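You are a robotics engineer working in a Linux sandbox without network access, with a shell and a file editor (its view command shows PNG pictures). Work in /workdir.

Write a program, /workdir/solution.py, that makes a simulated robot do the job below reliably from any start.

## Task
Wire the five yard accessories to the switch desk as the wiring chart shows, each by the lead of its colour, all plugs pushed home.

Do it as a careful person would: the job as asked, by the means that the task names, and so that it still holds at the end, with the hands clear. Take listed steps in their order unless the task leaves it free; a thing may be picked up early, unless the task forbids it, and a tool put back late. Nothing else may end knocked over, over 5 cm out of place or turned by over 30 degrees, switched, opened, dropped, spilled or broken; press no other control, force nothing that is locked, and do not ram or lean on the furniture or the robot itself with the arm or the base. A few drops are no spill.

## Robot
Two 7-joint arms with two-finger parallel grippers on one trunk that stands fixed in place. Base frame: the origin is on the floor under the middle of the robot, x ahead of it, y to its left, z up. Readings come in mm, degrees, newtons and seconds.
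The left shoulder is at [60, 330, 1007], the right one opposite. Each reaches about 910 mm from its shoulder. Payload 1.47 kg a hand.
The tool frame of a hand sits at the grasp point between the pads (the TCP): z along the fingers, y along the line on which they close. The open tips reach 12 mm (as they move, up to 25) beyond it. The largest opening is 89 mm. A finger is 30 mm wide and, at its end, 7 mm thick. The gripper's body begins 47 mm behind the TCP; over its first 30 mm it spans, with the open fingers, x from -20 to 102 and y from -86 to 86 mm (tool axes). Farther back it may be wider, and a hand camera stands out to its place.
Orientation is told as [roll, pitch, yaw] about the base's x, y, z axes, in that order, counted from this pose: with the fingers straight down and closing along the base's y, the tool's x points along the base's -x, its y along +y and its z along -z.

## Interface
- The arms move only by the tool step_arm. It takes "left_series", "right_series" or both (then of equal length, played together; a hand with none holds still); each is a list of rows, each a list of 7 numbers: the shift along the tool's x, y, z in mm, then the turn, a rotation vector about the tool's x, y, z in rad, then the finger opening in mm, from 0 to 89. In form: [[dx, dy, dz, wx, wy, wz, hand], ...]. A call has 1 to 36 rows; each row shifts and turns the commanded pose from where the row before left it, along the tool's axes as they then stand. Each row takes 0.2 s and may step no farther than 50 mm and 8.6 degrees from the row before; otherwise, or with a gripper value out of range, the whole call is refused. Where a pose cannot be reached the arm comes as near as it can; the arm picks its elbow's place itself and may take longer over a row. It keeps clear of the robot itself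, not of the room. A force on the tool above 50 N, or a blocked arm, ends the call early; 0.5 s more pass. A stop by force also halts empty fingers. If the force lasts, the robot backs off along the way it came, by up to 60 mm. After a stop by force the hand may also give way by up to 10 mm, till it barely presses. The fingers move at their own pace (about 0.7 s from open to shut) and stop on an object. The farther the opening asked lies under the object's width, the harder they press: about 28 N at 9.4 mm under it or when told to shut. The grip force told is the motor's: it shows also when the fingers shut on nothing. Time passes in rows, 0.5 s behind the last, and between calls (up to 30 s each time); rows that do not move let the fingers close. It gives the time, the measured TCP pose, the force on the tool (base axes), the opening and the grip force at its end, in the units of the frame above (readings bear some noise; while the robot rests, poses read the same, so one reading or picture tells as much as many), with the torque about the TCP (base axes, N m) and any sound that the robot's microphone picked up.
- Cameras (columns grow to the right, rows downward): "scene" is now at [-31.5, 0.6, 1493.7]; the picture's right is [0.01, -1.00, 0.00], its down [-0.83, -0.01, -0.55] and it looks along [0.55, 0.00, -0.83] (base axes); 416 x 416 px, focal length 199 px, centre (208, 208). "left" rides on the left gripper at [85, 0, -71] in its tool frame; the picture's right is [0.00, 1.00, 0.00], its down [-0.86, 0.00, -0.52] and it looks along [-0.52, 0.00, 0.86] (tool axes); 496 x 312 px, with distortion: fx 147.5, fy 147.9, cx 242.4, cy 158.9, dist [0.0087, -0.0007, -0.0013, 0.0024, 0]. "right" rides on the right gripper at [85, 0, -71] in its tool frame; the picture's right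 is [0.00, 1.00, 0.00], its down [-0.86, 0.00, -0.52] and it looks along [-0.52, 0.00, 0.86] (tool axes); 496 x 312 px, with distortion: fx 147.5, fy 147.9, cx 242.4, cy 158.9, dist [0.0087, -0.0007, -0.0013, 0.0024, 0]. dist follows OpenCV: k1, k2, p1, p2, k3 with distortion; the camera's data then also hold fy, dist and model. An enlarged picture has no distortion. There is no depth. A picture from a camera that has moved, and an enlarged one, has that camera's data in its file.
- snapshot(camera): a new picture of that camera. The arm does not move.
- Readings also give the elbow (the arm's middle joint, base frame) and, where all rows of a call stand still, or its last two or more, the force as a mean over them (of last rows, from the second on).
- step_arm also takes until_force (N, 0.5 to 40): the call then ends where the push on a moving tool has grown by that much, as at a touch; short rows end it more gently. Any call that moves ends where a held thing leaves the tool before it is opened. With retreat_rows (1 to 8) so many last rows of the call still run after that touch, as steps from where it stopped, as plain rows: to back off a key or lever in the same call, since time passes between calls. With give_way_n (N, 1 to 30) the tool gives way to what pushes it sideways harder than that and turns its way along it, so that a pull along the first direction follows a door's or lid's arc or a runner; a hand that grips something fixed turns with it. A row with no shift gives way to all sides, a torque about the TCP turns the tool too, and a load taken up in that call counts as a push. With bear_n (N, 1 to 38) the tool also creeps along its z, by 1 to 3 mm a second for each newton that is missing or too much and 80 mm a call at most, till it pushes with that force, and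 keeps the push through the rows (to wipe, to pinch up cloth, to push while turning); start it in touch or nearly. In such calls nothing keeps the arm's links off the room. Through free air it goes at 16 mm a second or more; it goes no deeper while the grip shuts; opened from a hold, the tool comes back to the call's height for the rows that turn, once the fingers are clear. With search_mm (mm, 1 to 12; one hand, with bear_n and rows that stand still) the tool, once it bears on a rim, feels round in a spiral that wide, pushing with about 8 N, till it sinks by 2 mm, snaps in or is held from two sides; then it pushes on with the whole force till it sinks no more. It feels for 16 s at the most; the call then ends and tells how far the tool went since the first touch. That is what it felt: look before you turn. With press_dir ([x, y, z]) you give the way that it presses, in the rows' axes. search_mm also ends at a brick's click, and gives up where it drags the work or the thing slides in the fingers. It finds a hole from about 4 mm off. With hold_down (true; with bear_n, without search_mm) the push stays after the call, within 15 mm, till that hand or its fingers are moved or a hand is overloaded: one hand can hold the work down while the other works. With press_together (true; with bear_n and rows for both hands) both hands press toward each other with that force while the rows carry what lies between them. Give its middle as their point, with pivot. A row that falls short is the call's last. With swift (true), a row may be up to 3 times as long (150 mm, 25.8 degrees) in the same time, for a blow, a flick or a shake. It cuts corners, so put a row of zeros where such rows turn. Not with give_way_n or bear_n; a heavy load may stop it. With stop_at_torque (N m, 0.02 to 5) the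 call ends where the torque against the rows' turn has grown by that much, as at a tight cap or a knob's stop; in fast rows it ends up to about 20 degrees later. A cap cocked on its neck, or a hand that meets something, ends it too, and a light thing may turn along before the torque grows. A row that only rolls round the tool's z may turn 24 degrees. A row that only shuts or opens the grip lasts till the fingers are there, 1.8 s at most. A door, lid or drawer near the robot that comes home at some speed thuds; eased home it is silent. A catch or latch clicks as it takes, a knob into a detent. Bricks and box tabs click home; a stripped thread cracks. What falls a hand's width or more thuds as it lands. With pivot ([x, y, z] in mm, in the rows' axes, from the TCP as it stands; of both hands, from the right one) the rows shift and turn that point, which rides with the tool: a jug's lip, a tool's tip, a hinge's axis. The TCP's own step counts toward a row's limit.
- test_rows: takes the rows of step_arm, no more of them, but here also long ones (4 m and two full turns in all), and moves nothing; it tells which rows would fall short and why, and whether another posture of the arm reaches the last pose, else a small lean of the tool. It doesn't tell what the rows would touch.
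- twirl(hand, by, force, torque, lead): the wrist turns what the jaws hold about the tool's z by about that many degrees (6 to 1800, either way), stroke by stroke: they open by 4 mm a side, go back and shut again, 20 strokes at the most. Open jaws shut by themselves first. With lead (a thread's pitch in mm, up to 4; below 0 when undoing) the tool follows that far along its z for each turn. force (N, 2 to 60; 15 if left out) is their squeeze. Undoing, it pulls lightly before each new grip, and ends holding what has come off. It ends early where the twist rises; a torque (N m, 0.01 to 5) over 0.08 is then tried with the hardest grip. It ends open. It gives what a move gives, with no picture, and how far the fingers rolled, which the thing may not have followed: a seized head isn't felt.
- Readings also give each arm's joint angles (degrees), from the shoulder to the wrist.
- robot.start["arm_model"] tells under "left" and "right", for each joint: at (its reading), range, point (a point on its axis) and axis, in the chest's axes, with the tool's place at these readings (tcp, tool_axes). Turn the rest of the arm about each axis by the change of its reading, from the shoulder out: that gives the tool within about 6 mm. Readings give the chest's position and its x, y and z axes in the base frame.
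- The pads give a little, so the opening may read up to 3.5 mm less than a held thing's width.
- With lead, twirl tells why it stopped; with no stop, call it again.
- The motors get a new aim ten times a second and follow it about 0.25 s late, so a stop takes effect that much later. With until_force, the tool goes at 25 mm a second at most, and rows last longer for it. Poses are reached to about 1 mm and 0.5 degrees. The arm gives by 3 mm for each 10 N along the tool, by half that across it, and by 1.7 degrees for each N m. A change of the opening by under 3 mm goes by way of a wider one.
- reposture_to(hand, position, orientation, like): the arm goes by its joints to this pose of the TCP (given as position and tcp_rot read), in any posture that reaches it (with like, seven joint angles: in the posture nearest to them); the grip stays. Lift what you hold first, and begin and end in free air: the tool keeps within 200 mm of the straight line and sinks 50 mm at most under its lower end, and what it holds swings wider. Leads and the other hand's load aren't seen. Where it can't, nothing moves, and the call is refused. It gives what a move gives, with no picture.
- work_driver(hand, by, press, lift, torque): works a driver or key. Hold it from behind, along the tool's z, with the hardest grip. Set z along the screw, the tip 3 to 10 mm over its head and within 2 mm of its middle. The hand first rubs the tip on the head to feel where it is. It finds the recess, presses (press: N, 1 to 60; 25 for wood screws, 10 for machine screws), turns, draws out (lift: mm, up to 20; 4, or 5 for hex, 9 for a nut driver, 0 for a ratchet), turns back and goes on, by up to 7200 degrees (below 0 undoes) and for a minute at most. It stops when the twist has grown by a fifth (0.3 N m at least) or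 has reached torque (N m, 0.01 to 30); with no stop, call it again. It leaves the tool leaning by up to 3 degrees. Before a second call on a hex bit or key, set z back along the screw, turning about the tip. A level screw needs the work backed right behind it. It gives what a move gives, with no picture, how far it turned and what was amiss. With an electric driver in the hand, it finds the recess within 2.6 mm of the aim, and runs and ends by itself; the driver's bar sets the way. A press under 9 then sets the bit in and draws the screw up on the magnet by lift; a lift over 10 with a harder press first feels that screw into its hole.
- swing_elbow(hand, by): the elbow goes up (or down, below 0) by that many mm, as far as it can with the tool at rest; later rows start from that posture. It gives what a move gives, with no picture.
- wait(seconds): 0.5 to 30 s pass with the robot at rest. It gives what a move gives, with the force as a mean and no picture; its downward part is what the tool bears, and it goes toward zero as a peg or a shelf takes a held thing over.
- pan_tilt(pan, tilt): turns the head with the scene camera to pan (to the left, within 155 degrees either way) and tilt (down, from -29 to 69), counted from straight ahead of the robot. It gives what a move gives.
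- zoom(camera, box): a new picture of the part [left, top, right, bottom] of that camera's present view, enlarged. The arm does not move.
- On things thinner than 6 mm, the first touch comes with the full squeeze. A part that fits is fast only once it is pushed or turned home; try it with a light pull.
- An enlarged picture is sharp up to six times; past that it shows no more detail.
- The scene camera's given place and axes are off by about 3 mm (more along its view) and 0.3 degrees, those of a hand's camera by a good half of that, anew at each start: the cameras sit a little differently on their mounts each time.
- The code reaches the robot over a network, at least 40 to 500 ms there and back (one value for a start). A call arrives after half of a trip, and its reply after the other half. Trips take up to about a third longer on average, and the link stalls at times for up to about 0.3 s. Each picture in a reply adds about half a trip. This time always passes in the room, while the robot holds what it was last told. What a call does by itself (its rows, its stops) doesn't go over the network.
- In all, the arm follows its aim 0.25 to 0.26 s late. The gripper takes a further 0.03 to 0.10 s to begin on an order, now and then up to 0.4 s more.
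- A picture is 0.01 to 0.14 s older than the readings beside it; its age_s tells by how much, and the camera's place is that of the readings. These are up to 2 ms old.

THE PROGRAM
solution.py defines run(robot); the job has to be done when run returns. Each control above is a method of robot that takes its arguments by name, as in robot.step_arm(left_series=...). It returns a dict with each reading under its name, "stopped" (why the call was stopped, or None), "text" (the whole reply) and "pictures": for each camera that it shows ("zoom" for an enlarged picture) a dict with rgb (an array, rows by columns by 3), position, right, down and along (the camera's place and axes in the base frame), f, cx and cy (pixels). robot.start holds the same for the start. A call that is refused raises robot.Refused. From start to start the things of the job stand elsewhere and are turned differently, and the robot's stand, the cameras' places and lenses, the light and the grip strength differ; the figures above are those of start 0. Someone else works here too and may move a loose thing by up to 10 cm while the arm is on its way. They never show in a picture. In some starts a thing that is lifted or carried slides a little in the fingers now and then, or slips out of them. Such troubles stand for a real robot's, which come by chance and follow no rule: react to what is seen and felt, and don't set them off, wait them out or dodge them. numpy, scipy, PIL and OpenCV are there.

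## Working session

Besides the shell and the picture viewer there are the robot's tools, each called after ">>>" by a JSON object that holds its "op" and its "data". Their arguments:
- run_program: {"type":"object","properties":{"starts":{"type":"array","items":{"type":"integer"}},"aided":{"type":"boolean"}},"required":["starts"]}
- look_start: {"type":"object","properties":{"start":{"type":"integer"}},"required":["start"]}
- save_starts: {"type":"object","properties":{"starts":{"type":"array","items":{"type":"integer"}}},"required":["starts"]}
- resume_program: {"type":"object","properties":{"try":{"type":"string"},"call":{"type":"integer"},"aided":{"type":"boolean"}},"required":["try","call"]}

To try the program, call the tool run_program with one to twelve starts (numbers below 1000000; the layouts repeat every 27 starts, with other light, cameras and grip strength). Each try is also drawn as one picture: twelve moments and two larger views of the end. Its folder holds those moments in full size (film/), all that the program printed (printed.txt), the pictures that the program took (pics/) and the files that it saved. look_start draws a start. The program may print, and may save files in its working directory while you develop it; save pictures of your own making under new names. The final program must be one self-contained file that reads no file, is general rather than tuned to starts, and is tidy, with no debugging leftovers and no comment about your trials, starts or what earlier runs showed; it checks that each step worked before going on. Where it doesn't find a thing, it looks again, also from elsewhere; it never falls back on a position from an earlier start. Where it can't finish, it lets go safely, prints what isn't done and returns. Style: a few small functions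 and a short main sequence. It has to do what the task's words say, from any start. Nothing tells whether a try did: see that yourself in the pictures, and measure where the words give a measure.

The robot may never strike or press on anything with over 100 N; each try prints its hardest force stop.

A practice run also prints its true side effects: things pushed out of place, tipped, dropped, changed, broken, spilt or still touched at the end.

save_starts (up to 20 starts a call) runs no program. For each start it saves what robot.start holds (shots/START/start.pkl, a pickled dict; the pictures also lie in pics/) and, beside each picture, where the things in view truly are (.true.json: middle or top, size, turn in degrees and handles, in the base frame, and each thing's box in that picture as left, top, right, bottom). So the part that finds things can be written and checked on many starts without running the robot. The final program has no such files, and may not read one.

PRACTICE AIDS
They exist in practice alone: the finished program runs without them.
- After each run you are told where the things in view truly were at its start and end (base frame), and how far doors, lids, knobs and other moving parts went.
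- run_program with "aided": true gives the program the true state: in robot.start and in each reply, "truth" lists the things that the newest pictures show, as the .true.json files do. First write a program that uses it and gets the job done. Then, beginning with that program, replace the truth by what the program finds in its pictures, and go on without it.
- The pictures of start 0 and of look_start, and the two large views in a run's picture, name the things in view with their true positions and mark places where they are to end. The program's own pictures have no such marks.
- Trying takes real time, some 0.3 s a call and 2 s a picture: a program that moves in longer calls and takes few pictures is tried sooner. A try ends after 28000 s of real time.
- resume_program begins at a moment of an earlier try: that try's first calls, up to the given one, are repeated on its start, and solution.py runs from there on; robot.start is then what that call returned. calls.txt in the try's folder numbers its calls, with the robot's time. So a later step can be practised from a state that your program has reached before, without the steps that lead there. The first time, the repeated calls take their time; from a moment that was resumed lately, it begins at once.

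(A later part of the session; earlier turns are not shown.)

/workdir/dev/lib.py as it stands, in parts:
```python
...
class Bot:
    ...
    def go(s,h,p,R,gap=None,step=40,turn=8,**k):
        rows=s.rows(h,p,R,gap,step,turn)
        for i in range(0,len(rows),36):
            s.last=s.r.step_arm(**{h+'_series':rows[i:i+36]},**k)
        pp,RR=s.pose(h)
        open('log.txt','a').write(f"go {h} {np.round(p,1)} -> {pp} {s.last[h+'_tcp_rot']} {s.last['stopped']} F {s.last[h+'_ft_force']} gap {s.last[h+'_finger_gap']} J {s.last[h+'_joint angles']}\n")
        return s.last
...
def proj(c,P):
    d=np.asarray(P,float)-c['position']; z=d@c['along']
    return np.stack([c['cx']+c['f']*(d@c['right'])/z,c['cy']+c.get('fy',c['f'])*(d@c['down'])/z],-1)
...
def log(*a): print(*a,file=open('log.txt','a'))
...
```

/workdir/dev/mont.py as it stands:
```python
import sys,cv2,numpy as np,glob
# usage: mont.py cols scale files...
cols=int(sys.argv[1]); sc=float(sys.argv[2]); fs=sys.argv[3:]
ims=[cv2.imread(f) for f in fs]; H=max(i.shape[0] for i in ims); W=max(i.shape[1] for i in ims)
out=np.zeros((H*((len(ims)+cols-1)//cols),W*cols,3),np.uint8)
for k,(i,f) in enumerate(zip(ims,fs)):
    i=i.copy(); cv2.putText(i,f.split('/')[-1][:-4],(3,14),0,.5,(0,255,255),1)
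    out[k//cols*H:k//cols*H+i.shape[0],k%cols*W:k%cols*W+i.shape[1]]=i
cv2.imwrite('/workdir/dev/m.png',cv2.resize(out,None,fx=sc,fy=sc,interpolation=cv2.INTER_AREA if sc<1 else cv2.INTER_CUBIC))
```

View /workdir/dev/m.png

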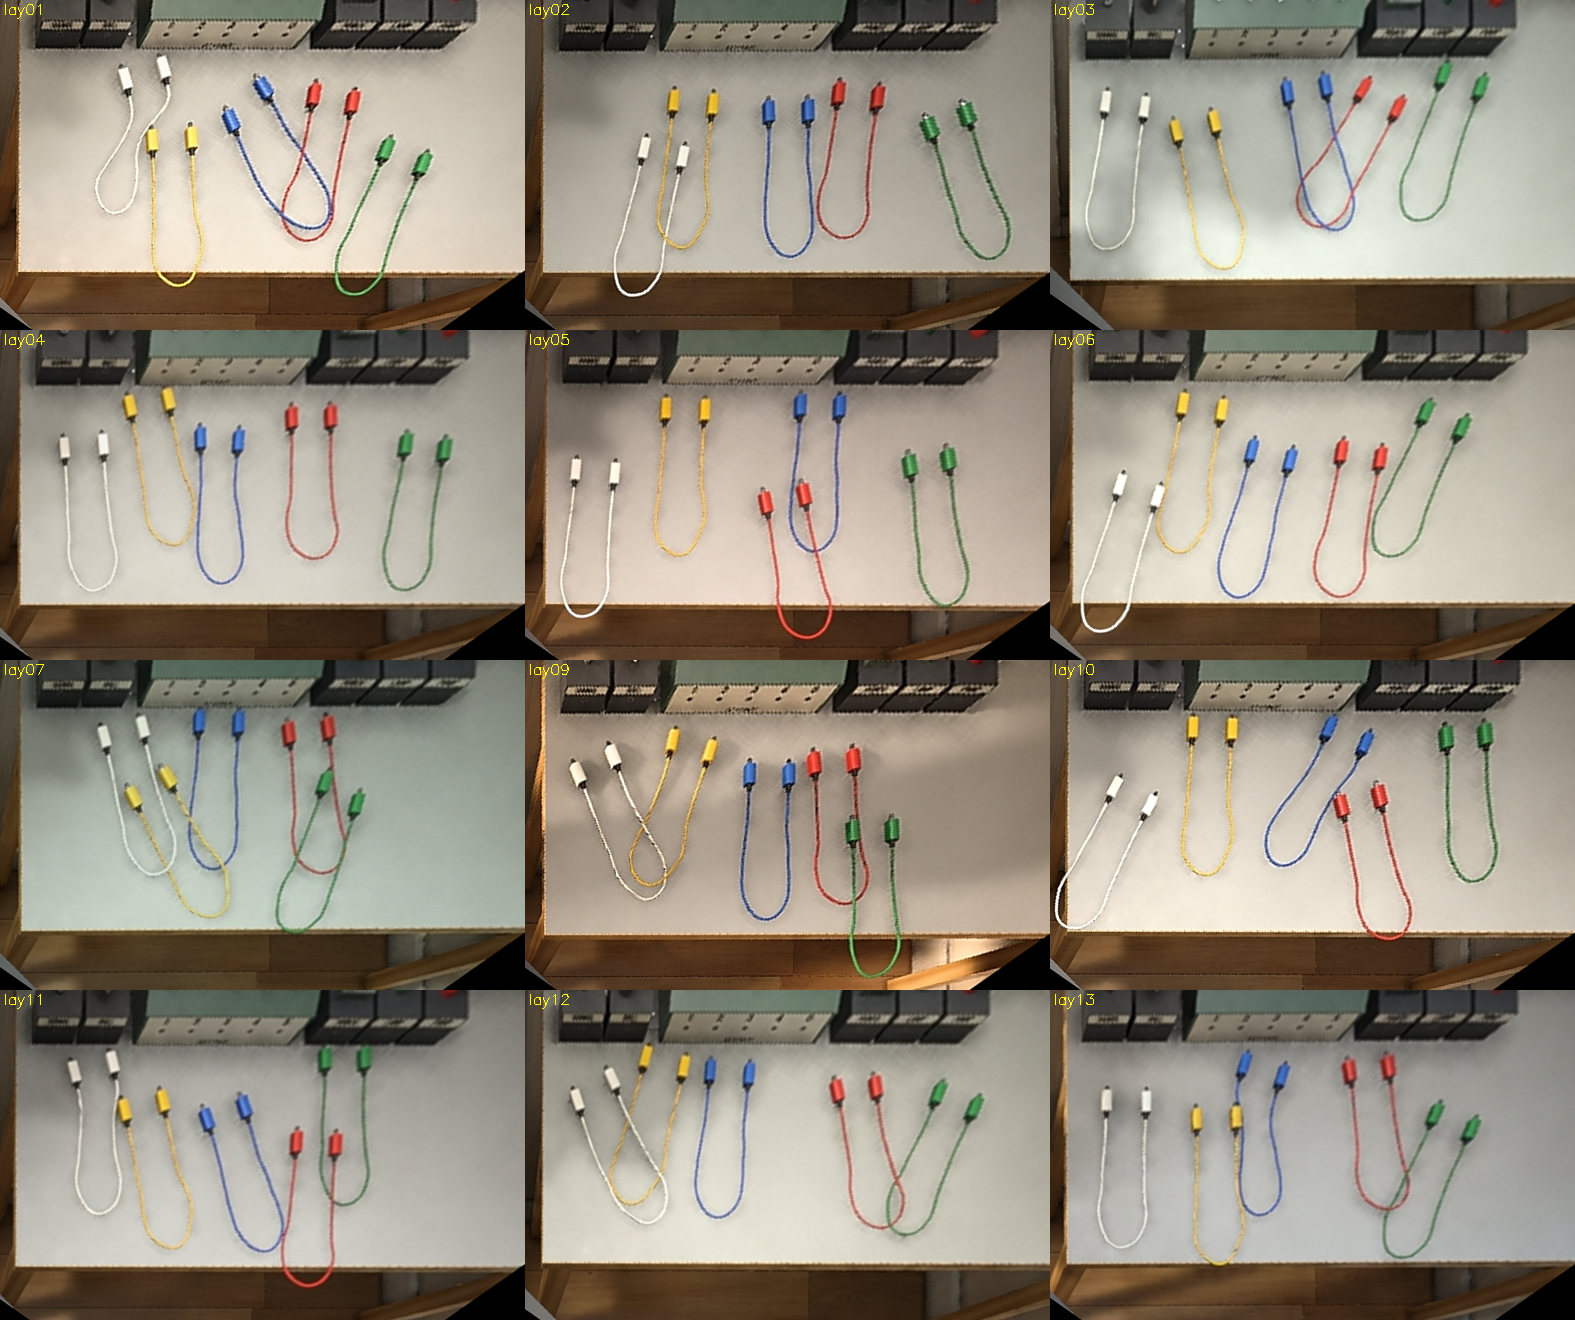

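```bash
cd /workdir; python3 - <<'E'
import sys; sys.path.insert(0,'dev')
from lib import *
c=pickle.load(open('runs/005_start0/s116.pkl','rb')); print({k:(v if k!='rgb' else v.shape) for k,v in c.items()})
st=pickle.load(open('shots/0/start.pkl','rb')); print(st.keys()); print({k:(v if k!='rgb' else v.shape) for k,v in st['pictures']['left'].items()})
print(st['arm_model']['left']['range'],st['arm_model']['right']['range'])
for i in (1,2,3,4,5,6,7,9,10,11,12,13):
    c=pickle.load(open(f'runs/004_start{i}/scene.pkl','rb'))
    y,x=np.meshgrid(np.arange(600,-400,-4.),np.arange(1000,200,-4.))
    uv=proj(c,np.stack([x,y,0*x+792],-1)).astype(np.float32)
    m=cv2.remap(c['rgb'],uv[...,0],uv[...,1],cv2.INTER_CUBIC)
    L=np.log(m.astype(np.float32)+8); g=L[...,1]-L[...,0]; 
    g=g-np.median(g)
    cv2.imwrite(f'/tmp/g{i:02}.png',np.hstack([m[:,:,::-1],cv2.cvtColor(np.clip(128+g*400,0,255).astype(np.uint8),cv2.COLOR_GRAY2BGR)]))
E
python3 dev/mont.py 3 1 /tmp/g??.png
```

```text
{'position': array([334.8, 169.2, 869.8]), 'right': array([-0.7,  0.7, -0. ]), 'down': array([0.6, 0.6, 0.5]), 'along': array([ 0.4,  0.4, -0.9]), 'f': 590.5, 'cx': 238.4, 'cy': -116.0, 'age_s': 0.044, 'rgb': (312, 496, 3)}
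dict_keys(['stopped', 'text', 't', 'left_position', 'left_tcp_rot', 'left_ft_force', 'left_ft_torque', 'left_finger_gap', 'left_grasp_force', 'left_joint angles', 'left_elbow', 'right_position', 'right_tcp_rot', 'right_ft_force', 'right_ft_torque', 'right_finger_gap', 'right_grasp_force', 'right_joint angles', 'right_elbow', 'chest position', 'chest axes', 'head pan, tilt', 'pictures', 'arm_model'])
{'position': array([ 275.4,  151. , 1165.4]), 'right': array([-0.,  1., -0.]), 'down': array([0.9, 0. , 0.5]), 'along': array([ 0.5, -0. , -0.9]), 'f': 147.5, 'cx': 242.4, 'cy': 158.9, 'fy': 147.9, 'dist': array([ 0., -0., -0.,  0.,  0.]), 'model': 'radial', 'age_s': 0.022, 'rgb': (312, 496, 3)}
[[-175.0, 175.0], [-116.0, 118.0], [-175.0, 175.0], [-3.0, 181.0], [-175.0, 175.0], [-95.0, 178.0], [-175.0, 175.0]] [[-175.0, 175.0], [-116.0, 118.0], [-175.0, 175.0], [-3.0, 181.0], [-175.0, 175.0], [-95.0, 178.0], [-175.0, 175.0]]
```

View /workdir/dev/m.png

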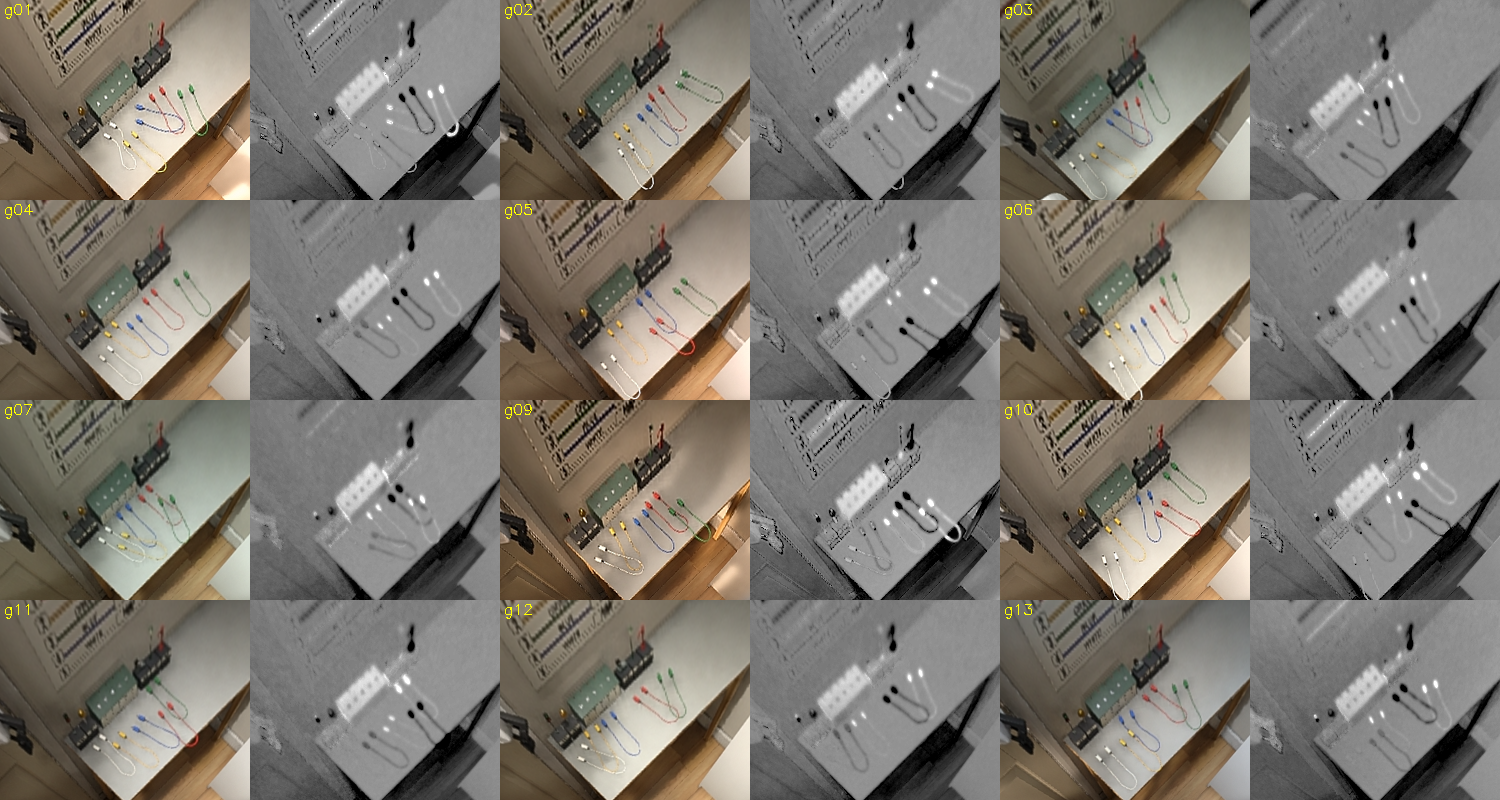

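```bash
mkdir -p /workdir/src; cd /workdir; cat > src/a_base.py <<'E'
"""Wire five accessories to the switch desk as the chart on the wall shows.

Lengths are in mm and angles in degrees. Places are in the bench frame: its origin is on the table
under the desk's middle socket, x runs into the sockets, y to the left and z up.
"""
from collections import namedtuple
from functools import lru_cache

import cv2
import numpy as np
from numpy.linalg import inv, norm
from scipy import ndimage
from scipy.optimize import least_squares, linear_sum_assignment
from scipy.spatial.transform import Rotation

X, Y, Z = np.eye(3)
FINGERS_DOWN = np.diag([-1.0, 1.0, -1.0])
HANDS = ("left", "right")

DESK_TOP = (44, 105, 792)       # half depth, half width and rough height over the floor
DESK_HEIGHT = 52
SOCKET_Z = 28
WALL_X = 88
PLUG_HALF, PLUG_RADIUS, BOOT, PIN = 12.5, 6.5, 9, 9.5
CABLE = 300
FINGER_REACH, FINGER_HALF = 25, 15

View = namedtuple("View", "rgb pose f centre")


class Trouble(Exception):
    """A step did not work."""


# ---------------------------------------------------------------- geometry

def frame(position, rotation=np.eye(3)):
    return np.vstack([np.column_stack([rotation, position]), [0, 0, 0, 1]])


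def turned(yaw=0, tilt=0, roll=0):
    """Tilt points the fingers forward; roll leans the wrist to the right."""
    return Rotation.from_euler("ZXY", [yaw, roll, -tilt], degrees=True).as_matrix()


def heading(yaw):
    return turned(yaw)[:, 0]


def shifted(pose, by):
    return frame(by) @ pose


def nudge(six):
    return frame(six[:3], Rotation.from_rotvec(six[3:], degrees=True).as_matrix())


def grid(xs, ys, zs):
    return np.stack(np.meshgrid(xs, ys, zs, indexing="ij"), -1).squeeze().astype(float)


def span(middle, half, step=1.0):
    return middle + np.arange(-half, half + step / 2, step)


def project(view, points):
    local = (points - view.pose[:3, 3]) @ view.pose[:3, :3]
    return view.centre + view.f * local[..., :2] / local[..., 2:]


def sample(view, points):
    """The logarithm of the colours that a view shows at a grid of points."""
    pixels = project(view, points).astype(np.float32)
    rgb = cv2.remap(view.rgb, pixels, None, cv2.INTER_CUBIC, borderMode=cv2.BORDER_REPLICATE)
    return np.log(rgb.astype(np.float32) + 8)


def rows_between(start, end, gap, step):
    """Rows for step_arm that lead straight from one pose to another."""
    shift = (inv(start) @ end)[:3, 3]
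    twist = Rotation.from_matrix(start[:3, :3].T @ end[:3, :3]).as_rotvec()
    count = int(max(norm(shift) / step, np.degrees(norm(twist)) / 8)) + 1
    return [[*map(float, Rotation.from_rotvec(-twist * i / count).apply(shift) / count),
             *map(float, twist / count), float(gap)] for i in range(count)]


# ---------------------------------------------------------------- the robot

class Rig:
    """The robot, with its poses and pictures told in the bench frame."""

    def __init__(self, robot):
        self.robot, self.state = robot, robot.start
        self.bench = np.eye(4)
        self.gap = dict.fromkeys(HANDS, 89)
        self.mount_error = dict.fromkeys(HANDS + ("scene",), np.eye(4))
        self.wide = {name: self.view(picture, name) for name, picture in robot.start["pictures"].items()}
        self.mount = {hand: inv(self.pose(hand)) @ self.wide[hand].pose for hand in HANDS}

    def call(self, control, **arguments):
        self.state = getattr(self.robot, control)(**arguments)
        return self.state

    def pose(self, hand):
        rotation = Rotation.from_euler("xyz", self.state[hand + "_tcp_rot"], degrees=True).as_matrix()
        return inv(self.bench) @ frame(self.state[hand + "_position"], rotation @ FINGERS_DOWN)

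    def path(self, hand, poses, step):
        poses = [self.pose(hand), *poses]
        return [row for a, b in zip(poses, poses[1:]) for row in rows_between(a, b, self.gap[hand], step)]

    def move(self, hand, *poses, step=40, **options):
        """Go through the poses; False if something stopped the arm."""
        rows = self.path(hand, poses, step)
        return not any(self.call("step_arm", **{hand + "_series": rows[i:i + 36]}, **options)["stopped"]
                       for i in range(0, len(rows), 36))

    def view(self, picture, camera):
        axes = np.column_stack([picture[name] for name in ("right", "down", "along")])
        pose = inv(self.bench) @ frame(picture["position"], axes) @ self.mount_error[camera]
        return View(np.ascontiguousarray(picture["rgb"]), pose, picture["f"], np.array([picture["cx"], picture["cy"]]))

    def look(self, camera, point, half_width):
        """An enlarged picture that shows about half_width to either side of the point."""
        wide = self.wide[camera]
        pose = self.pose(camera) @ self.mount[camera] if camera in HANDS else inv(self.bench) @ wide.pose
        size = np.array(wide.rgb.shape[1::-1])
        half = size / 2 * min(1, 2 * wide.f * half_width / (size[0] * (inv(pose) @ [*point, 1])[2]))
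        middle = np.clip(project(wide._replace(pose=pose), point), half, size - half)
        box = [int(round(edge)) for edge in (*(middle - half), *(middle + half))]
        return self.view(self.call("zoom", camera=camera, box=box)["pictures"]["zoom"], camera)

E
cat > src/b_desk.py <<'E'

# ---------------------------------------------------------------- desk, sockets and chart

def find_desk(view):
    """The bench frame, roughly, from the desk's green top; None if that is not in the view."""
    depth, width, height = DESK_TOP
    points = grid(span(500, 500, 4), span(0, 800, 4), height)
    red, green, blue = np.moveaxis(sample(view, points), -1, 0)
    mask = (green - red > np.median(green - red) + 0.13) & (green - blue > np.median(green - blue) - 0.1)
    fits = []
    for yaw in np.arange(-90, 90, 1.5):
        local = abs(grid(span(0, 160, 4), span(0, 160, 4), 0) @ turned(yaw))
        outside = np.maximum(local[..., 0] - depth, local[..., 1] - width)
        inner, rim = np.clip(0.5 - outside / 4, 0, 1), np.clip(1 - abs(outside - 12) / 12, 0, 1)
        score = cv2.filter2D(mask.astype(np.float32), -1, inner / inner.sum() - rim / rim.sum())
        fits.append((score.max(), yaw, np.unravel_index(score.argmax(), score.shape)))
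    score, yaw, cell = max(fits)
    if score < 0.5:
        return None
    yaw += 180 * (heading(yaw) @ points[cell] < 0)
    return frame(points[cell] - depth * heading(yaw) - DESK_HEIGHT * Z, turned(yaw))

E
cat > dev/t_desk.py <<'E'
import pickle,time
exec(open('src/a_base.py').read()); exec(open('src/b_desk.py').read())
np.set_printoptions(suppress=True,precision=1,linewidth=200)
def V(c,bench=np.eye(4)): return View(c['rgb'],inv(bench)@frame(c['position'],np.column_stack([c[k] for k in('right','down','along')])),c['f'],np.array([c['cx'],c['cy']]))
def true_bench(i):
    o={3:np.array([-35,106,0]),12:np.array([0,70,0])}.get(i%27,0)
    return frame(heading(45)*510+heading(-45)*335+Z*740+o,turned(45))
if __name__=='__main__':
  for i in (1,2,3,4,5,6,7,9,10,11,12,13):
    for n in('scene','all'):
        b=find_desk(V(pickle.load(open(f'runs/004_start{i}/{n}.pkl','rb')))); e=inv(true_bench(i))@b
        print(i,n,e[:3,3],np.degrees(e[1,0]).round(1),end=' | ')
    print()
E
time python3 dev/t_desk.py
```

```text
1 scene [11.7 -8.9  0. ] -1.5 | 1 all [11.7 -8.9  0. ] -1.5 | 
2 scene [11.7 -4.4  0. ] -0.0 | 2 all [ 8.9 -6.1  0. ] -1.5 | 
3 scene [ 1.1 -7.9  0. ] -0.0 | 3 all [-1.7 -4.   0. ] -1.5 | 
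4 scene [ 3.2 -6.1  0. ] -1.5 | 4 all [ 0.4 -3.3  0. ] -1.5 | 
5 scene [ 6.  -8.9  0. ] -1.5 | 5 all [ 3.2 -6.1  0. ] -1.5 | 
6 scene [ 11.7 -14.6   0. ] -1.5 | 6 all [  8.9 -11.7   0. ] -1.5 | 
7 scene [ 14.5 -19.7   0. ] 1.5 | 7 all [ 11.7 -11.2   0. ] 1.5 | 
9 scene [ 6.  -3.3  0. ] -1.5 | 9 all [ 6.  -4.4  0. ] -0.0 | 
10 scene [ 8.9 -6.1  0. ] -1.5 | 10 all [ 8.9 -6.1  0. ] -1.5 | 
11 scene [ 6.  -3.3  0. ] -1.5 | 11 all [ 3.2 -0.4  0. ] -1.5 | 
12 scene [ 7.4 -3.   0. ] -0.0 | 12 all [ 4.6 -4.7  0. ] -1.5 | 
13 scene [ 8.9 -8.4  0. ] 1.5 | 13 all [ 6.  -4.4  0. ] -0.0 | 
real	0m27.173s
user	0m27.053s
sys	0m0.276s
```

```bash
cd /workdir; cat > dev/dbg.py <<'E'

import pickle
np.set_printoptions(suppress=True,precision=1,linewidth=200)
def log(*a): print(*a,file=open('log.txt','a'))
def dump(name,view,**extra):
    pickle.dump(dict(view._asdict(),**extra),open(name+'.pkl','wb'))
def ypr(T):
    y,r,t=Rotation.from_matrix(T[:3,:3]@FINGERS_DOWN).as_euler('ZXY',degrees=True); return np.array([y,-t,r])
E
cat > dev/x1.py <<'E'
PARK = {"left": frame([200, 350, 1080], turned(20) @ FINGERS_DOWN), "right": frame([330, -450, 1050], turned(-20) @ FINGERS_DOWN)}
SURVEY = {"left": [(180, 0, 30), (60, -25, 30), (0, 25, 10),(-60,0,20)], "right": [(-215, -15, 30), (-170, -45, 30), (-40, -10, 10),(-100,-25,20)]}
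def run(robot):
    rig=Rig(robot)
    for h in HANDS: rig.move(h,inv(rig.bench)@PARK[h]); log(h,rig.state[h+'_position'],rig.state[h+'_joint angles'])
    v=rig.look('scene',np.array([500,0,780.]),700); dump('wide',v)
    rig.bench=find_desk(v)
    dump('chart',rig.look('scene',np.array([WALL_X,0,230.]),290),bench=rig.bench)
    dump('all',rig.look('scene',np.array([-100,-100,0.]),420),bench=rig.bench,truth=rig.state.get('truth'))
    for h in HANDS:
        for k,(y,yaw,tilt) in enumerate(SURVEY[h]):
            T=frame([0,0,0],turned(yaw,tilt)@FINGERS_DOWN); t=np.array([0,y,SOCKET_Z+5.])
            T=shifted(T,t-(T@rig.mount[h]@[0,0,200,1])[:3])
            rig.move(h,*([shifted(T,[-80,0,100])] if k==0 else []),T); log(h,T[:3,3],rig.pose(h)[:3,3],ypr(rig.pose(h)),rig.state[h+'_joint angles'],rig.state['stopped'])
            dump(f'{h}{k}',rig.look(h,t,105),bench=rig.bench,hand=h)
        rig.move(h,shifted(T,[-80,0,100]),inv(rig.bench)@PARK[h])
E
cat src/a_base.py src/b_desk.py dev/dbg.py dev/x1.py > solution.py
```

```text
(no output)
```

>>> {"op": "run_program", "data": {"starts": [27,28,30,34,36,39,58,59], "aided": true}}

```text
start 27: the program crashed; ended at 7 s after 5 calls; force stops 0; side effects: none; picture: runs/013_start27/film.png
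truly, at the start (base frame, mm): red lead middle [537.0, -117.0, 743.0]; red plug middle [598.0, -21.0, 746.0], turned 134.0 degrees; red plug middle [634.0, -58.0, 746.0], turned 134.0 degrees; yellow lead middle [384.0, 41.0, 743.0]; yellow plug middle [463.0, 123.0, 746.0], turned 123.0 degrees; yellow plug middle [491.0, 79.0, 746.0], turned 123.0 degrees; green lead middle [617.0, -238.0, 743.0]; green plug middle [649.0, -129.0, 746.0], turned 151.0 degrees; green plug middle [694.0, -155.0, 746.0], turned 151.0 degrees; blue lead middle [527.0, -4.0, 743.0]; blue plug middle [611.0, 73.0, 746.0], turned 119.0 degrees; blue plug middle [636.0, 27.0, 746.0], turned 119.0 degrees; white lead middle [321.0, 93.0, 743.0]; white plug middle [369.0, 197.0, 746.0], turned 142.0 degrees; white plug middle [410.0, 165.0, 746.0], turned 142.0 degrees; door lever middle [361.0, 519.0, 1021.0], turned to -0.0 degrees (shut 0.0, open 40.0)
truly, at the end (base frame, mm): red lead middle [537.0, -117.0, 743.0]; red plug middle [598.0, -21.0, 746.0], turned 134.0 degrees; red plug middle [634.0, -58.0, 746.0], turned 134.0 degrees; yellow lead middle [384.0, 41.0, 743.0]; yellow plug middle [463.0, 123.0, 746.0], turned 123.0 degrees; yellow plug middle [491.0, 79.0, 746.0], turned 123.0 degrees; green lead middle [617.0, -238.0, 743.0]; green plug middle [649.0, -129.0, 746.0], turned 151.0 degrees; green plug middle [694.0, -155.0, 746.0], turned 151.0 degrees; blue lead middle [527.0, -4.0, 743.0]; blue plug middle [611.0, 73.0, 746.0], turned 119.0 degrees; blue plug middle [636.0, 27.0, 746.0], turned 119.0 degrees; white lead middle [321.0, 93.0, 743.0]; white plug middle [369.0, 197.0, 746.0], turned 142.0 degrees; white plug middle [410.0, 165.0, 746.0], turned 142.0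 degrees; door lever middle [361.0, 519.0, 1021.0], turned to -0.0 degrees (shut 0.0, open 40.0)
truly, parts that move: door lever turns from 0 (shut) to 40 (open) degrees: -0 at the start, -0 to -0 on the way, -0 at the end
Traceback (most recent call last):
  File "solution.py", line 176, in run
    rig.move(h,*([shifted(T,[-80,0,100])] if k==0 else []),T); log(h,T[:3,3],rig.pose(h)[:3,3],ypr(rig.pose(h)),rig.state[h+'_joint angles'],rig.state['stopped'])
    ~~~~~~~~^^^^^^^^^^^^^^^^^^^^^^^^^^^^^^^^^^^^^^^^^^^^^^^^^
  File "solution.py", line 114, in move
    rows = self.path(hand, poses, step)
  File "solution.py", line 109, in path
    poses = [self.pose(hand), *poses]
             ~~~~~~~~~^^^^^^
  File "solution.py", line 105, in pose
    rotation = Rotation.from_euler("xyz", self.state[hand + "_tcp_rot"], degrees=True).as_matrix()
                                          ~~~~~~~~~~^^^^^^^^^^^^^^^^^^^
KeyError: 'left_tcp_rot'

start 28: the program crashed; ended at 8 s after 5 calls; force stops 0; side effects: none; picture: runs/013_start28/film.png
truly, at the start (base frame, mm): red lead middle [564.0, -95.0, 743.0]; red plug middle [641.0, -12.0, 747.0], turned 126.0 degrees; red plug middle [670.0, -55.0, 746.0], turned 125.0 degrees; yellow lead middle [395.0, -5.0, 743.0]; yellow plug middle [448.0, 95.0, 746.0], turned 139.0 degrees; yellow plug middle [487.0, 61.0, 746.0], turned 139.0 degrees; green lead middle [567.0, -198.0, 743.0]; green plug middle [658.0, -130.0, 746.0], turned 114.0 degrees; green plug middle [679.0, -177.0, 746.0], turned 114.0 degrees; blue lead middle [546.0, -66.0, 743.0]; blue plug middle [541.0, 41.0, 746.0], turned 159.0 degrees; blue plug middle [601.0, 42.0, 746.0], turned 167.0 degrees; white lead middle [417.0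, 105.0, 743.0]; white plug middle [479.0, 178.0, 746.0], turned 151.0 degrees; white plug middle [525.0, 153.0, 746.0], turned 151.0 degrees; door lever middle [361.0, 519.0, 1021.0], turned to -0.0 degrees (shut 0.0, open 40.0)
truly, at the end (base frame, mm): red lead middle [564.0, -95.0, 743.0]; red plug middle [641.0, -12.0, 747.0], turned 126.0 degrees; red plug middle [670.0, -55.0, 746.0], turned 125.0 degrees; yellow lead middle [395.0, -5.0, 743.0]; yellow plug middle [448.0, 95.0, 746.0], turned 139.0 degrees; yellow plug middle [487.0, 61.0, 746.0], turned 139.0 degrees; green lead middle [567.0, -198.0, 743.0]; green plug middle [658.0, -130.0, 746.0], turned 114.0 degrees; green plug middle [679.0, -177.0, 746.0], turned 114.0 degrees; blue lead middle [546.0, -66.0, 743.0]; blue plug middle [541.0, 41.0, 746.0], turned 159.0 degrees; blue plug middle [601.0, 42.0, 746.0], turned 167.0 degrees; white lead middle [417.0, 105.0, 743.0]; white plug middle [479.0, 178.0, 746.0], turned 151.0 degrees; white plug middle [525.0, 153.0, 746.0], turned 151.0 degrees; door lever middle [361.0, 519.0, 1021.0], turned to -0.0 degrees (shut 0.0, open 40.0)
truly, parts that move: door lever turns from 0 (shut) to 40 (open) degrees: -0 at the start, -0 to -0 on the way, -0 at the end
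Traceback (most recent call last):
  File "solution.py", line 176, in run
    rig.move(h,*([shifted(T,[-80,0,100])] if k==0 else []),T); log(h,T[:3,3],rig.pose(h)[:3,3],ypr(rig.pose(h)),rig.state[h+'_joint angles'],rig.state['stopped'])
    ~~~~~~~~^^^^^^^^^^^^^^^^^^^^^^^^^^^^^^^^^^^^^^^^^^^^^^^^^
  File "solution.py", line 114, in move
    rows = self.path(hand, poses, step)
  File "solution.py", line 109, in path
    poses = [self.pose(hand), *poses]
             ~~~~~~~~~^^^^^^
  File "solution.py", line 105, in pose
    rotation = Rotation.from_euler("xyz", self.state[hand + "_tcp_rot"], degrees=True).as_matrix()
                                          ~~~~~~~~~~^^^^^^^^^^^^^^^^^^^
KeyError: 'left_tcp_rot'

start 30: the program crashed; ended at 9 s after 5 calls; force stops 0; side effects: none; picture: runs/013_start30/film.png
truly, at the start (base frame, mm): red lead middle [520.0, 51.0, 743.0]; red plug middle [620.0, 105.0, 746.0], turned 105.0 degrees; red plug middle [634.0, 55.0, 746.0], turned 109.0 degrees; yellow lead middle [370.0, 134.0, 743.0]; yellow plug middle [406.0, 241.0, 746.0], turned 148.0 degrees; yellow plug middle [451.0, 214.0, 746.0], turned 148.0 degrees; green lead middle [620.0, -30.0, 743.0]; green plug middle [708.0, 43.0, 746.0], turned 116.0 degrees; green plug middle [731.0, -4.0, 746.0], turned 116.0 degrees; blue lead middle [508.0, 65.0, 744.0]; blue plug middle [547.0, 173.0, 746.0], turned 144.0 degrees; blue plug middle [589.0, 143.0, 747.0], turned 145.0 degrees; white lead middle [294.0, 248.0, 743.0]; white plug middle [368.0, 335.0, 746.0], turned 127.0 degrees; white plug middle [399.0, 294.0, 746.0], turned 127.0 degrees; door lever middle [326.0, 625.0, 1021.0], turned to -0.0 degrees (shut 0.0, open 40.0)
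truly, at the end (base frame, mm): red lead middle [520.0, 51.0, 743.0]; red plug middle [620.0, 105.0, 746.0], turned 105.0 degrees; red plug middle [634.0, 55.0, 746.0], turned 109.0 degrees; yellow lead middle [370.0, 134.0, 743.0]; yellow plug middle [406.0, 241.0, 746.0], turned 148.0 degrees; yellow plug middle [451.0, 214.0, 746.0], turned 148.0 degrees; green lead middle [620.0, -30.0, 743.0]; green plug middle [708.0, 43.0, 746.0], turned 116.0 degrees; green plug middle [731.0, -4.0, 746.0], turned 116.0 degrees; blue lead middle [508.0, 65.0, 744.0]; blue plug middle [547.0, 173.0, 746.0], turned 144.0 degrees; blue plug middle [589.0, 143.0, 747.0], turned 145.0 degrees; white lead middle [294.0, 248.0, 743.0]; white plug middle [368.0, 335.0, 746.0], turned 127.0 degrees; white plug middle [399.0, 294.0, 746.0], turned 127.0 degrees; door lever middle [326.0, 625.0, 1021.0], turned to -0.0 degrees (shut 0.0, open 40.0)
truly, parts that move: door lever turns from 0 (shut) to 40 (open) degrees: -0 at the start, -0 to -0 on the way, -0 at the end
Traceback (most recent call last):
  File "solution.py", line 176, in run
    rig.move(h,*([shifted(T,[-80,0,100])] if k==0 else []),T); log(h,T[:3,3],rig.pose(h)[:3,3],ypr(rig.pose(h)),rig.state[h+'_joint angles'],rig.state['stopped'])
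    ~~~~~~~~^^^^^^^^^^^^^^^^^^^^^^^^^^^^^^^^^^^^^^^^^^^^^^^^^
  File "solution.py", line 114, in move
    rows = self.path(hand, poses, step)
  File "solution.py", line 109, in path
    poses = [self.pose(hand), *poses]
             ~~~~~~~~~^^^^^^
  File "solution.py", line 105, in pose
    rotation = Rotation.from_euler("xyz", self.state[hand + "_tcp_rot"], degrees=True).as_matrix()
                                          ~~~~~~~~~~^^^^^^^^^^^^^^^^^^^
KeyError: 'left_tcp_rot'

start 34: the program crashed; ended at 7 s after 5 calls; force stops 0; side effects: none; picture: runs/013_start34/film.png
truly, at the start (base frame, mm): red lead middle [588.0, -74.0, 743.0]; red plug middle [635.0, 29.0, 746.0], turned 143.0 degrees; red plug middle [677.0, -3.0, 746.0], turned 143.0 degrees; yellow lead middle [426.0, 3.0, 744.0]; yellow plug middle [431.0, 116.0, 746.0], turned 162.0 degrees; yellow plug middle [482.0, 102.0, 746.0], turned 164.0 degrees; green lead middle [527.0, -123.0, 744.0]; green plug middle [622.0, -50.0, 746.0], turned 116.0 degrees; green plug middle [632.0, -100.0, 747.0], turned 120.0 degrees; blue lead middle [499.0, 30.0, 743.0]; blue plug middle [562.0, 124.0, 746.0], turned 133.0 degrees; blue plug middle [598.0, 86.0, 746.0], turned 133.0 degrees; white lead middle [426.0, 90.0, 743.0]; white plug middle [459.0, 199.0, 746.0], turned 150.0 degrees; white plug middle [504.0, 172.0, 746.0], turned 150.0 degrees; door lever middle [361.0, 519.0, 1021.0], turned to -0.0 degrees (shut 0.0, open 40.0)
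truly, at the end (base frame, mm): red lead middle [588.0, -74.0, 743.0]; red plug middle [635.0, 29.0, 746.0], turned 143.0 degrees; red plug middle [677.0, -3.0, 746.0], turned 143.0 degrees; yellow lead middle [426.0, 3.0, 744.0]; yellow plug middle [431.0, 116.0, 746.0], turned 162.0 degrees; yellow plug middle [482.0, 102.0, 746.0], turned 164.0 degrees; green lead middle [527.0, -123.0, 744.0]; green plug middle [622.0, -50.0, 746.0], turned 116.0 degrees; green plug middle [632.0, -100.0, 747.0], turned 120.0 degrees; blue lead middle [499.0, 30.0, 743.0]; blue plug middle [562.0, 124.0, 746.0], turned 133.0 degrees; blue plug middle [598.0, 86.0, 746.0], turned 133.0 degrees; white lead middle [426.0, 90.0, 743.0]; white plug middle [459.0, 199.0, 746.0], turned 150.0 degrees; white plug middle [504.0, 172.0, 746.0], turned 150.0 degrees; door lever middle [361.0, 519.0, 1021.0], turned to -0.0 degrees (shut 0.0, open 40.0)
truly, parts that move: door lever turns from 0 (shut) to 40 (open) degrees: -0 at the start, -0 to -0 on the way, -0 at the end
Traceback (most recent call last):
  File "solution.py", line 176, in run
    rig.move(h,*([shifted(T,[-80,0,100])] if k==0 else []),T); log(h,T[:3,3],rig.pose(h)[:3,3],ypr(rig.pose(h)),rig.state[h+'_joint angles'],rig.state['stopped'])
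    ~~~~~~~~^^^^^^^^^^^^^^^^^^^^^^^^^^^^^^^^^^^^^^^^^^^^^^^^^
  File "solution.py", line 114, in move
    rows = self.path(hand, poses, step)
  File "solution.py", line 109, in path
    poses = [self.pose(hand), *poses]
             ~~~~~~~~~^^^^^^
  File "solution.py", line 105, in pose
    rotation = Rotation.from_euler("xyz", self.state[hand + "_tcp_rot"], degrees=True).as_matrix()
                                          ~~~~~~~~~~^^^^^^^^^^^^^^^^^^^
KeyError: 'left_tcp_rot'

start 36: the program crashed; ended at 7 s after 5 calls; force stops 0; side effects: none; picture: runs/013_start36/film.png
truly, at the start (base frame, mm): red lead middle [564.0, -97.0, 743.0]; red plug middle [615.0, 4.0, 746.0], turned 140.0 degrees; red plug middle [655.0, -29.0, 746.0], turned 140.0 degrees; yellow lead middle [417.0, 85.0, 743.0]; yellow plug middle [504.0, 158.0, 746.0], turned 122.0 degrees; yellow plug middle [528.0, 113.0, 746.0], turned 117.0 degrees; green lead middle [532.0, -195.0, 742.0]; green plug middle [587.0, -95.0, 747.0], turned 138.0 degrees; green plug middle [625.0, -131.0, 746.0], turned 137.0 degrees; blue lead middle [483.0, -40.0, 743.0]; blue plug middle [545.0, 55.0, 746.0], turned 134.0 degrees; blue plug middle [581.0, 18.0, 746.0], turned 134.0 degrees; white lead middle [370.0, 105.0, 743.0]; white plug middle [386.0, 217.0, 746.0], turned 158.0 degrees; white plug middle [435.0, 200.0, 746.0], turned 156.0 degrees; door lever middle [361.0, 519.0, 1021.0], turned to -0.0 degrees (shut 0.0, open 40.0)
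truly, at the end (base frame, mm): red lead middle [564.0, -97.0, 743.0]; red plug middle [615.0, 4.0, 746.0], turned 140.0 degrees; red plug middle [655.0, -29.0, 746.0], turned 140.0 degrees; yellow lead middle [417.0, 85.0, 743.0]; yellow plug middle [504.0, 158.0, 746.0], turned 122.0 degrees; yellow plug middle [528.0, 113.0, 746.0], turned 117.0 degrees; green lead middle [532.0, -195.0, 742.0]; green plug middle [587.0, -95.0, 747.0], turned 138.0 degrees; green plug middle [625.0, -131.0, 746.0], turned 137.0 degrees; blue lead middle [483.0, -40.0, 743.0]; blue plug middle [545.0, 55.0, 746.0], turned 134.0 degrees; blue plug middle [581.0, 18.0, 746.0], turned 134.0 degrees; white lead middle [370.0, 105.0, 743.0]; white plug middle [386.0, 217.0, 746.0], turned 158.0 degrees; white plug middle [435.0, 200.0, 746.0], turned 156.0 degrees; door lever middle [361.0, 519.0, 1021.0], turned to -0.0 degrees (shut 0.0, open 40.0)
truly, parts that move: door lever turns from 0 (shut) to 40 (open) degrees: -0 at the start, -0 to -0 on the way, -0 at the end
Traceback (most recent call last):
  File "solution.py", line 176, in run
    rig.move(h,*([shifted(T,[-80,0,100])] if k==0 else []),T); log(h,T[:3,3],rig.pose(h)[:3,3],ypr(rig.pose(h)),rig.state[h+'_joint angles'],rig.state['stopped'])
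    ~~~~~~~~^^^^^^^^^^^^^^^^^^^^^^^^^^^^^^^^^^^^^^^^^^^^^^^^^
  File "solution.py", line 114, in move
    rows = self.path(hand, poses, step)
  File "solution.py", line 109, in path
    poses = [self.pose(hand), *poses]
             ~~~~~~~~~^^^^^^
  File "solution.py", line 105, in pose
    rotation = Rotation.from_euler("xyz", self.state[hand + "_tcp_rot"], degrees=True).as_matrix()
                                          ~~~~~~~~~~^^^^^^^^^^^^^^^^^^^
KeyError: 'left_tcp_rot'

start 39: the program crashed; ended at 7 s after 5 calls; force stops 0; side effects: none; picture: runs/013_start39/film.png
truly, at the start (base frame, mm): red lead middle [603.0, -56.0, 743.0]; red plug middle [643.0, 53.0, 746.0], turned 148.0 degrees; red plug middle [683.0, 20.0, 746.0], turned 145.0 degrees; yellow lead middle [410.0, 185.0, 743.0]; yellow plug middle [492.0, 264.0, 746.0], turned 120.0 degrees; yellow plug middle [518.0, 219.0, 746.0], turned 124.0 degrees; green lead middle [643.0, -111.0, 743.0]; green plug middle [736.0, -45.0, 746.0], turned 114.0 degrees; green plug middle [756.0, -92.0, 746.0], turned 112.0 degrees; blue lead middle [473.0, 99.0, 743.0]; blue plug middle [541.0, 191.0, 746.0], turned 130.0 degrees; blue plug middle [574.0, 151.0, 746.0], turned 130.0 degrees; white lead middle [375.0, 177.0, 744.0]; white plug middle [387.0, 287.0, 746.0], turned 153.0 degrees; white plug middle [439.0, 275.0, 747.0], turned 159.0 degrees; door lever middle [361.0, 589.0, 1021.0], turned to -0.0 degrees (shut 0.0, open 40.0)
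truly, at the end (base frame, mm): red lead middle [603.0, -56.0, 743.0]; red plug middle [643.0, 53.0, 746.0], turned 148.0 degrees; red plug middle [683.0, 20.0, 746.0], turned 145.0 degrees; yellow lead middle [410.0, 185.0, 743.0]; yellow plug middle [492.0, 264.0, 746.0], turned 120.0 degrees; yellow plug middle [518.0, 219.0, 746.0], turned 124.0 degrees; green lead middle [643.0, -111.0, 743.0]; green plug middle [736.0, -45.0, 746.0], turned 114.0 degrees; green plug middle [756.0, -92.0, 746.0], turned 112.0 degrees; blue lead middle [473.0, 99.0, 743.0]; blue plug middle [541.0, 191.0, 746.0], turned 130.0 degrees; blue plug middle [574.0, 151.0, 746.0], turned 130.0 degrees; white lead middle [375.0, 177.0, 744.0]; white plug middle [387.0, 287.0, 746.0], turned 153.0 degrees; white plug middle [439.0, 275.0, 747.0], turned 159.0 degrees; dusting cloth middle [543.0, -714.0, 803.0], its own corners [[780.0, -717.0, 803.0], [553.0, -487.0, 804.0], [318.0, -709.0, 803.0], [545.0, -939.0, 805.0]], 100% lying open
truly, parts that move: door lever turns from 0 (shut) to 40 (open) degrees: -0 at the start, -0 to -0 on the way, -0 at the end
Traceback (most recent call last):
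  File "solution.py", line 176, in run
    rig.move(h,*([shifted(T,[-80,0,100])] if k==0 else []),T); log(h,T[:3,3],rig.pose(h)[:3,3],ypr(rig.pose(h)),rig.state[h+'_joint angles'],rig.state['stopped'])
    ~~~~~~~~^^^^^^^^^^^^^^^^^^^^^^^^^^^^^^^^^^^^^^^^^^^^^^^^^
  File "solution.py", line 114, in move
    rows = self.path(hand, poses, step)
  File "solution.py", line 109, in path
    poses = [self.pose(hand), *poses]
             ~~~~~~~~~^^^^^^
  File "solution.py", line 105, in pose
    rotation = Rotation.from_euler("xyz", self.state[hand + "_tcp_rot"], degrees=True).as_matrix()
                                          ~~~~~~~~~~^^^^^^^^^^^^^^^^^^^
KeyError: 'left_tcp_rot'

start 58: the program crashed; ended at 7 s after 5 calls; force stops 0; side effects: none; picture: runs/013_start58/film.png
truly, at the start (base frame, mm): red lead middle [578.0, -82.0, 743.0]; red plug middle [635.0, 17.0, 746.0], turned 137.0 degrees; red plug middle [673.0, -19.0, 746.0], turned 137.0 degrees; yellow lead middle [454.0, 73.0, 743.0]; yellow plug middle [493.0, 180.0, 746.0], turned 147.0 degrees; yellow plug middle [535.0, 151.0, 746.0], turned 148.0 degrees; green lead middle [644.0, -203.0, 743.0]; green plug middle [717.0, -116.0, 746.0], turned 127.0 degrees; green plug middle [749.0, -157.0, 746.0], turned 127.0 degrees; blue lead middle [469.0, -15.0, 743.0]; blue plug middle [530.0, 84.0, 746.0], turned 137.0 degrees; blue plug middle [563.0, 46.0, 746.0], turned 130.0 degrees; white lead middle [340.0, 101.0, 743.0]; white plug middle [391.0, 203.0, 746.0], turned 140.0 degrees; white plug middle [431.0, 170.0, 746.0], turned 140.0 degrees; door lever middle [361.0, 519.0, 1021.0], turned to -0.0 degrees (shut 0.0, open 40.0)
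truly, at the end (base frame, mm): red lead middle [578.0, -82.0, 743.0]; red plug middle [635.0, 17.0, 746.0], turned 137.0 degrees; red plug middle [673.0, -19.0, 746.0], turned 137.0 degrees; yellow lead middle [454.0, 73.0, 743.0]; yellow plug middle [493.0, 180.0, 746.0], turned 147.0 degrees; yellow plug middle [535.0, 151.0, 746.0], turned 148.0 degrees; green lead middle [644.0, -203.0, 743.0]; green plug middle [717.0, -116.0, 746.0], turned 127.0 degrees; green plug middle [749.0, -157.0, 746.0], turned 127.0 degrees; blue lead middle [469.0, -15.0, 743.0]; blue plug middle [530.0, 84.0, 746.0], turned 137.0 degrees; blue plug middle [563.0, 46.0, 746.0], turned 130.0 degrees; white lead middle [340.0, 101.0, 743.0]; white plug middle [391.0, 203.0, 746.0], turned 140.0 degrees; white plug middle [431.0, 170.0, 746.0], turned 140.0 degrees; door lever middle [361.0, 519.0, 1021.0], turned to -0.0 degrees (shut 0.0, open 40.0)
truly, parts that move: door lever turns from 0 (shut) to 40 (open) degrees: -0 at the start, -0 to -0 on the way, -0 at the end
Traceback (most recent call last):
  File "solution.py", line 176, in run
    rig.move(h,*([shifted(T,[-80,0,100])] if k==0 else []),T); log(h,T[:3,3],rig.pose(h)[:3,3],ypr(rig.pose(h)),rig.state[h+'_joint angles'],rig.state['stopped'])
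    ~~~~~~~~^^^^^^^^^^^^^^^^^^^^^^^^^^^^^^^^^^^^^^^^^^^^^^^^^
  File "solution.py", line 114, in move
    rows = self.path(hand, poses, step)
  File "solution.py", line 109, in path
    poses = [self.pose(hand), *poses]
             ~~~~~~~~~^^^^^^
  File "solution.py", line 105, in pose
    rotation = Rotation.from_euler("xyz", self.state[hand + "_tcp_rot"], degrees=True).as_matrix()
                                          ~~~~~~~~~~^^^^^^^^^^^^^^^^^^^
KeyError: 'left_tcp_rot'

start 59: the program crashed; ended at 7 s after 5 calls; force stops 0; side effects: none; picture: runs/013_start59/film.png
truly, at the start (base frame, mm): red lead middle [467.0, -120.0, 742.0]; red plug middle [505.0, -13.0, 746.0], turned 147.0 degrees; red plug middle [549.0, -41.0, 746.0], turned 147.0 degrees; yellow lead middle [434.0, 74.0, 743.0]; yellow plug middle [497.0, 169.0, 746.0], turned 133.0 degrees; yellow plug middle [533.0, 131.0, 746.0], turned 133.0 degrees; green lead middle [633.0, -219.0, 743.0]; green plug middle [676.0, -113.0, 746.0], turned 144.0 degrees; green plug middle [719.0, -143.0, 746.0], turned 144.0 degrees; blue lead middle [566.0, -49.0, 743.0]; blue plug middle [628.0, 46.0, 746.0], turned 133.0 degrees; blue plug middle [664.0, 8.0, 746.0], turned 133.0 degrees; white lead middle [287.0, 104.0, 743.0]; white plug middle [355.0, 195.0, 746.0], turned 130.0 degrees; white plug middle [389.0, 155.0, 746.0], turned 130.0 degrees; door lever middle [361.0, 519.0, 1021.0], turned to -0.0 degrees (shut 0.0, open 40.0)
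truly, at the end (base frame, mm): red lead middle [467.0, -120.0, 742.0]; red plug middle [505.0, -13.0, 746.0], turned 147.0 degrees; red plug middle [549.0, -41.0, 746.0], turned 147.0 degrees; yellow lead middle [434.0, 74.0, 743.0]; yellow plug middle [497.0, 169.0, 746.0], turned 133.0 degrees; yellow plug middle [533.0, 131.0, 746.0], turned 133.0 degrees; green lead middle [633.0, -219.0, 743.0]; green plug middle [676.0, -113.0, 746.0], turned 144.0 degrees; green plug middle [719.0, -143.0, 746.0], turned 144.0 degrees; blue lead middle [566.0, -49.0, 743.0]; blue plug middle [628.0, 46.0, 746.0], turned 133.0 degrees; blue plug middle [664.0, 8.0, 746.0], turned 133.0 degrees; white lead middle [287.0, 104.0, 743.0]; white plug middle [355.0, 195.0, 746.0], turned 130.0 degrees; white plug middle [389.0, 155.0, 746.0], turned 130.0 degrees; door lever middle [361.0, 519.0, 1021.0], turned to -0.0 degrees (shut 0.0, open 40.0)
truly, parts that move: door lever turns from 0 (shut) to 40 (open) degrees: -0 at the start, -0 to -0 on the way, -0 at the end
Traceback (most recent call last):
  File "solution.py", line 176, in run
    rig.move(h,*([shifted(T,[-80,0,100])] if k==0 else []),T); log(h,T[:3,3],rig.pose(h)[:3,3],ypr(rig.pose(h)),rig.state[h+'_joint angles'],rig.state['stopped'])
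    ~~~~~~~~^^^^^^^^^^^^^^^^^^^^^^^^^^^^^^^^^^^^^^^^^^^^^^^^^
  File "solution.py", line 114, in move
    rows = self.path(hand, poses, step)
  File "solution.py", line 109, in path
    poses = [self.pose(hand), *poses]
             ~~~~~~~~~^^^^^^
  File "solution.py", line 105, in pose
    rotation = Rotation.from_euler("xyz", self.state[hand + "_tcp_rot"], degrees=True).as_matrix()
                                          ~~~~~~~~~~^^^^^^^^^^^^^^^^^^^
KeyError: 'left_tcp_rot'
```

```bash
cd /workdir; python3 - <<'E'
s=open('src/a_base.py').read()
s=s.replace("        self.state = getattr(self.robot, control)(**arguments)\n","        self.state = {**self.state, **getattr(self.robot, control)(**arguments)}\n")
open('src/a_base.py','w').write(s)
E
cat src/a_base.py src/b_desk.py dev/dbg.py dev/x1.py > solution.py; rm -rf runs/013*
```

```text
(no output)
```

>>> {"op": "run_program", "data": {"starts": [34], "aided": true}}

```text
start 34: the program ran to its end; ended at 36 s after 23 calls; force stops 0; side effects: none; picture: runs/014_start34/film.png
truly, at the start (base frame, mm): red lead middle [588.0, -74.0, 743.0]; red plug middle [635.0, 29.0, 746.0], turned 143.0 degrees; red plug middle [677.0, -3.0, 746.0], turned 143.0 degrees; yellow lead middle [426.0, 3.0, 744.0]; yellow plug middle [431.0, 116.0, 746.0], turned 162.0 degrees; yellow plug middle [482.0, 102.0, 746.0], turned 164.0 degrees; green lead middle [527.0, -123.0, 744.0]; green plug middle [622.0, -50.0, 746.0], turned 116.0 degrees; green plug middle [632.0, -100.0, 747.0], turned 120.0 degrees; blue lead middle [499.0, 30.0, 743.0]; blue plug middle [562.0, 124.0, 746.0], turned 133.0 degrees; blue plug middle [598.0, 86.0, 746.0], turned 133.0 degrees; white lead middle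 [426.0, 90.0, 743.0]; white plug middle [459.0, 199.0, 746.0], turned 150.0 degrees; white plug middle [504.0, 172.0, 746.0], turned 150.0 degrees; door lever middle [361.0, 519.0, 1021.0], turned to -0.0 degrees (shut 0.0, open 40.0)
truly, at the end (base frame, mm): red lead middle [588.0, -74.0, 743.0]; red plug middle [635.0, 29.0, 746.0], turned 143.0 degrees; red plug middle [677.0, -3.0, 746.0], turned 143.0 degrees; yellow lead middle [426.0, 3.0, 744.0]; yellow plug middle [431.0, 116.0, 746.0], turned 162.0 degrees; yellow plug middle [482.0, 102.0, 746.0], turned 164.0 degrees; green lead middle [527.0, -123.0, 744.0]; green plug middle [622.0, -50.0, 746.0], turned 116.0 degrees; green plug middle [632.0, -100.0, 747.0], turned 120.0 degrees; blue lead middle [499.0, 30.0, 743.0]; blue plug middle [562.0, 124.0, 746.0], turned 133.0 degrees; blue plug middle [598.0, 86.0, 746.0], turned 133.0 degrees; white lead middle [426.0, 90.0, 743.0]; white plug middle [459.0, 199.0, 746.0], turned 150.0 degrees; white plug middle [504.0, 172.0, 746.0], turned 150.0 degrees; door lever middle [361.0, 519.0, 1021.0], turned to -0.0 degrees (shut 0.0, open 40.0)
truly, parts that move: door lever turns from 0 (shut) to 40 (open) degrees: -0 at the start, -0 to -0 on the way, -0 at the end
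```

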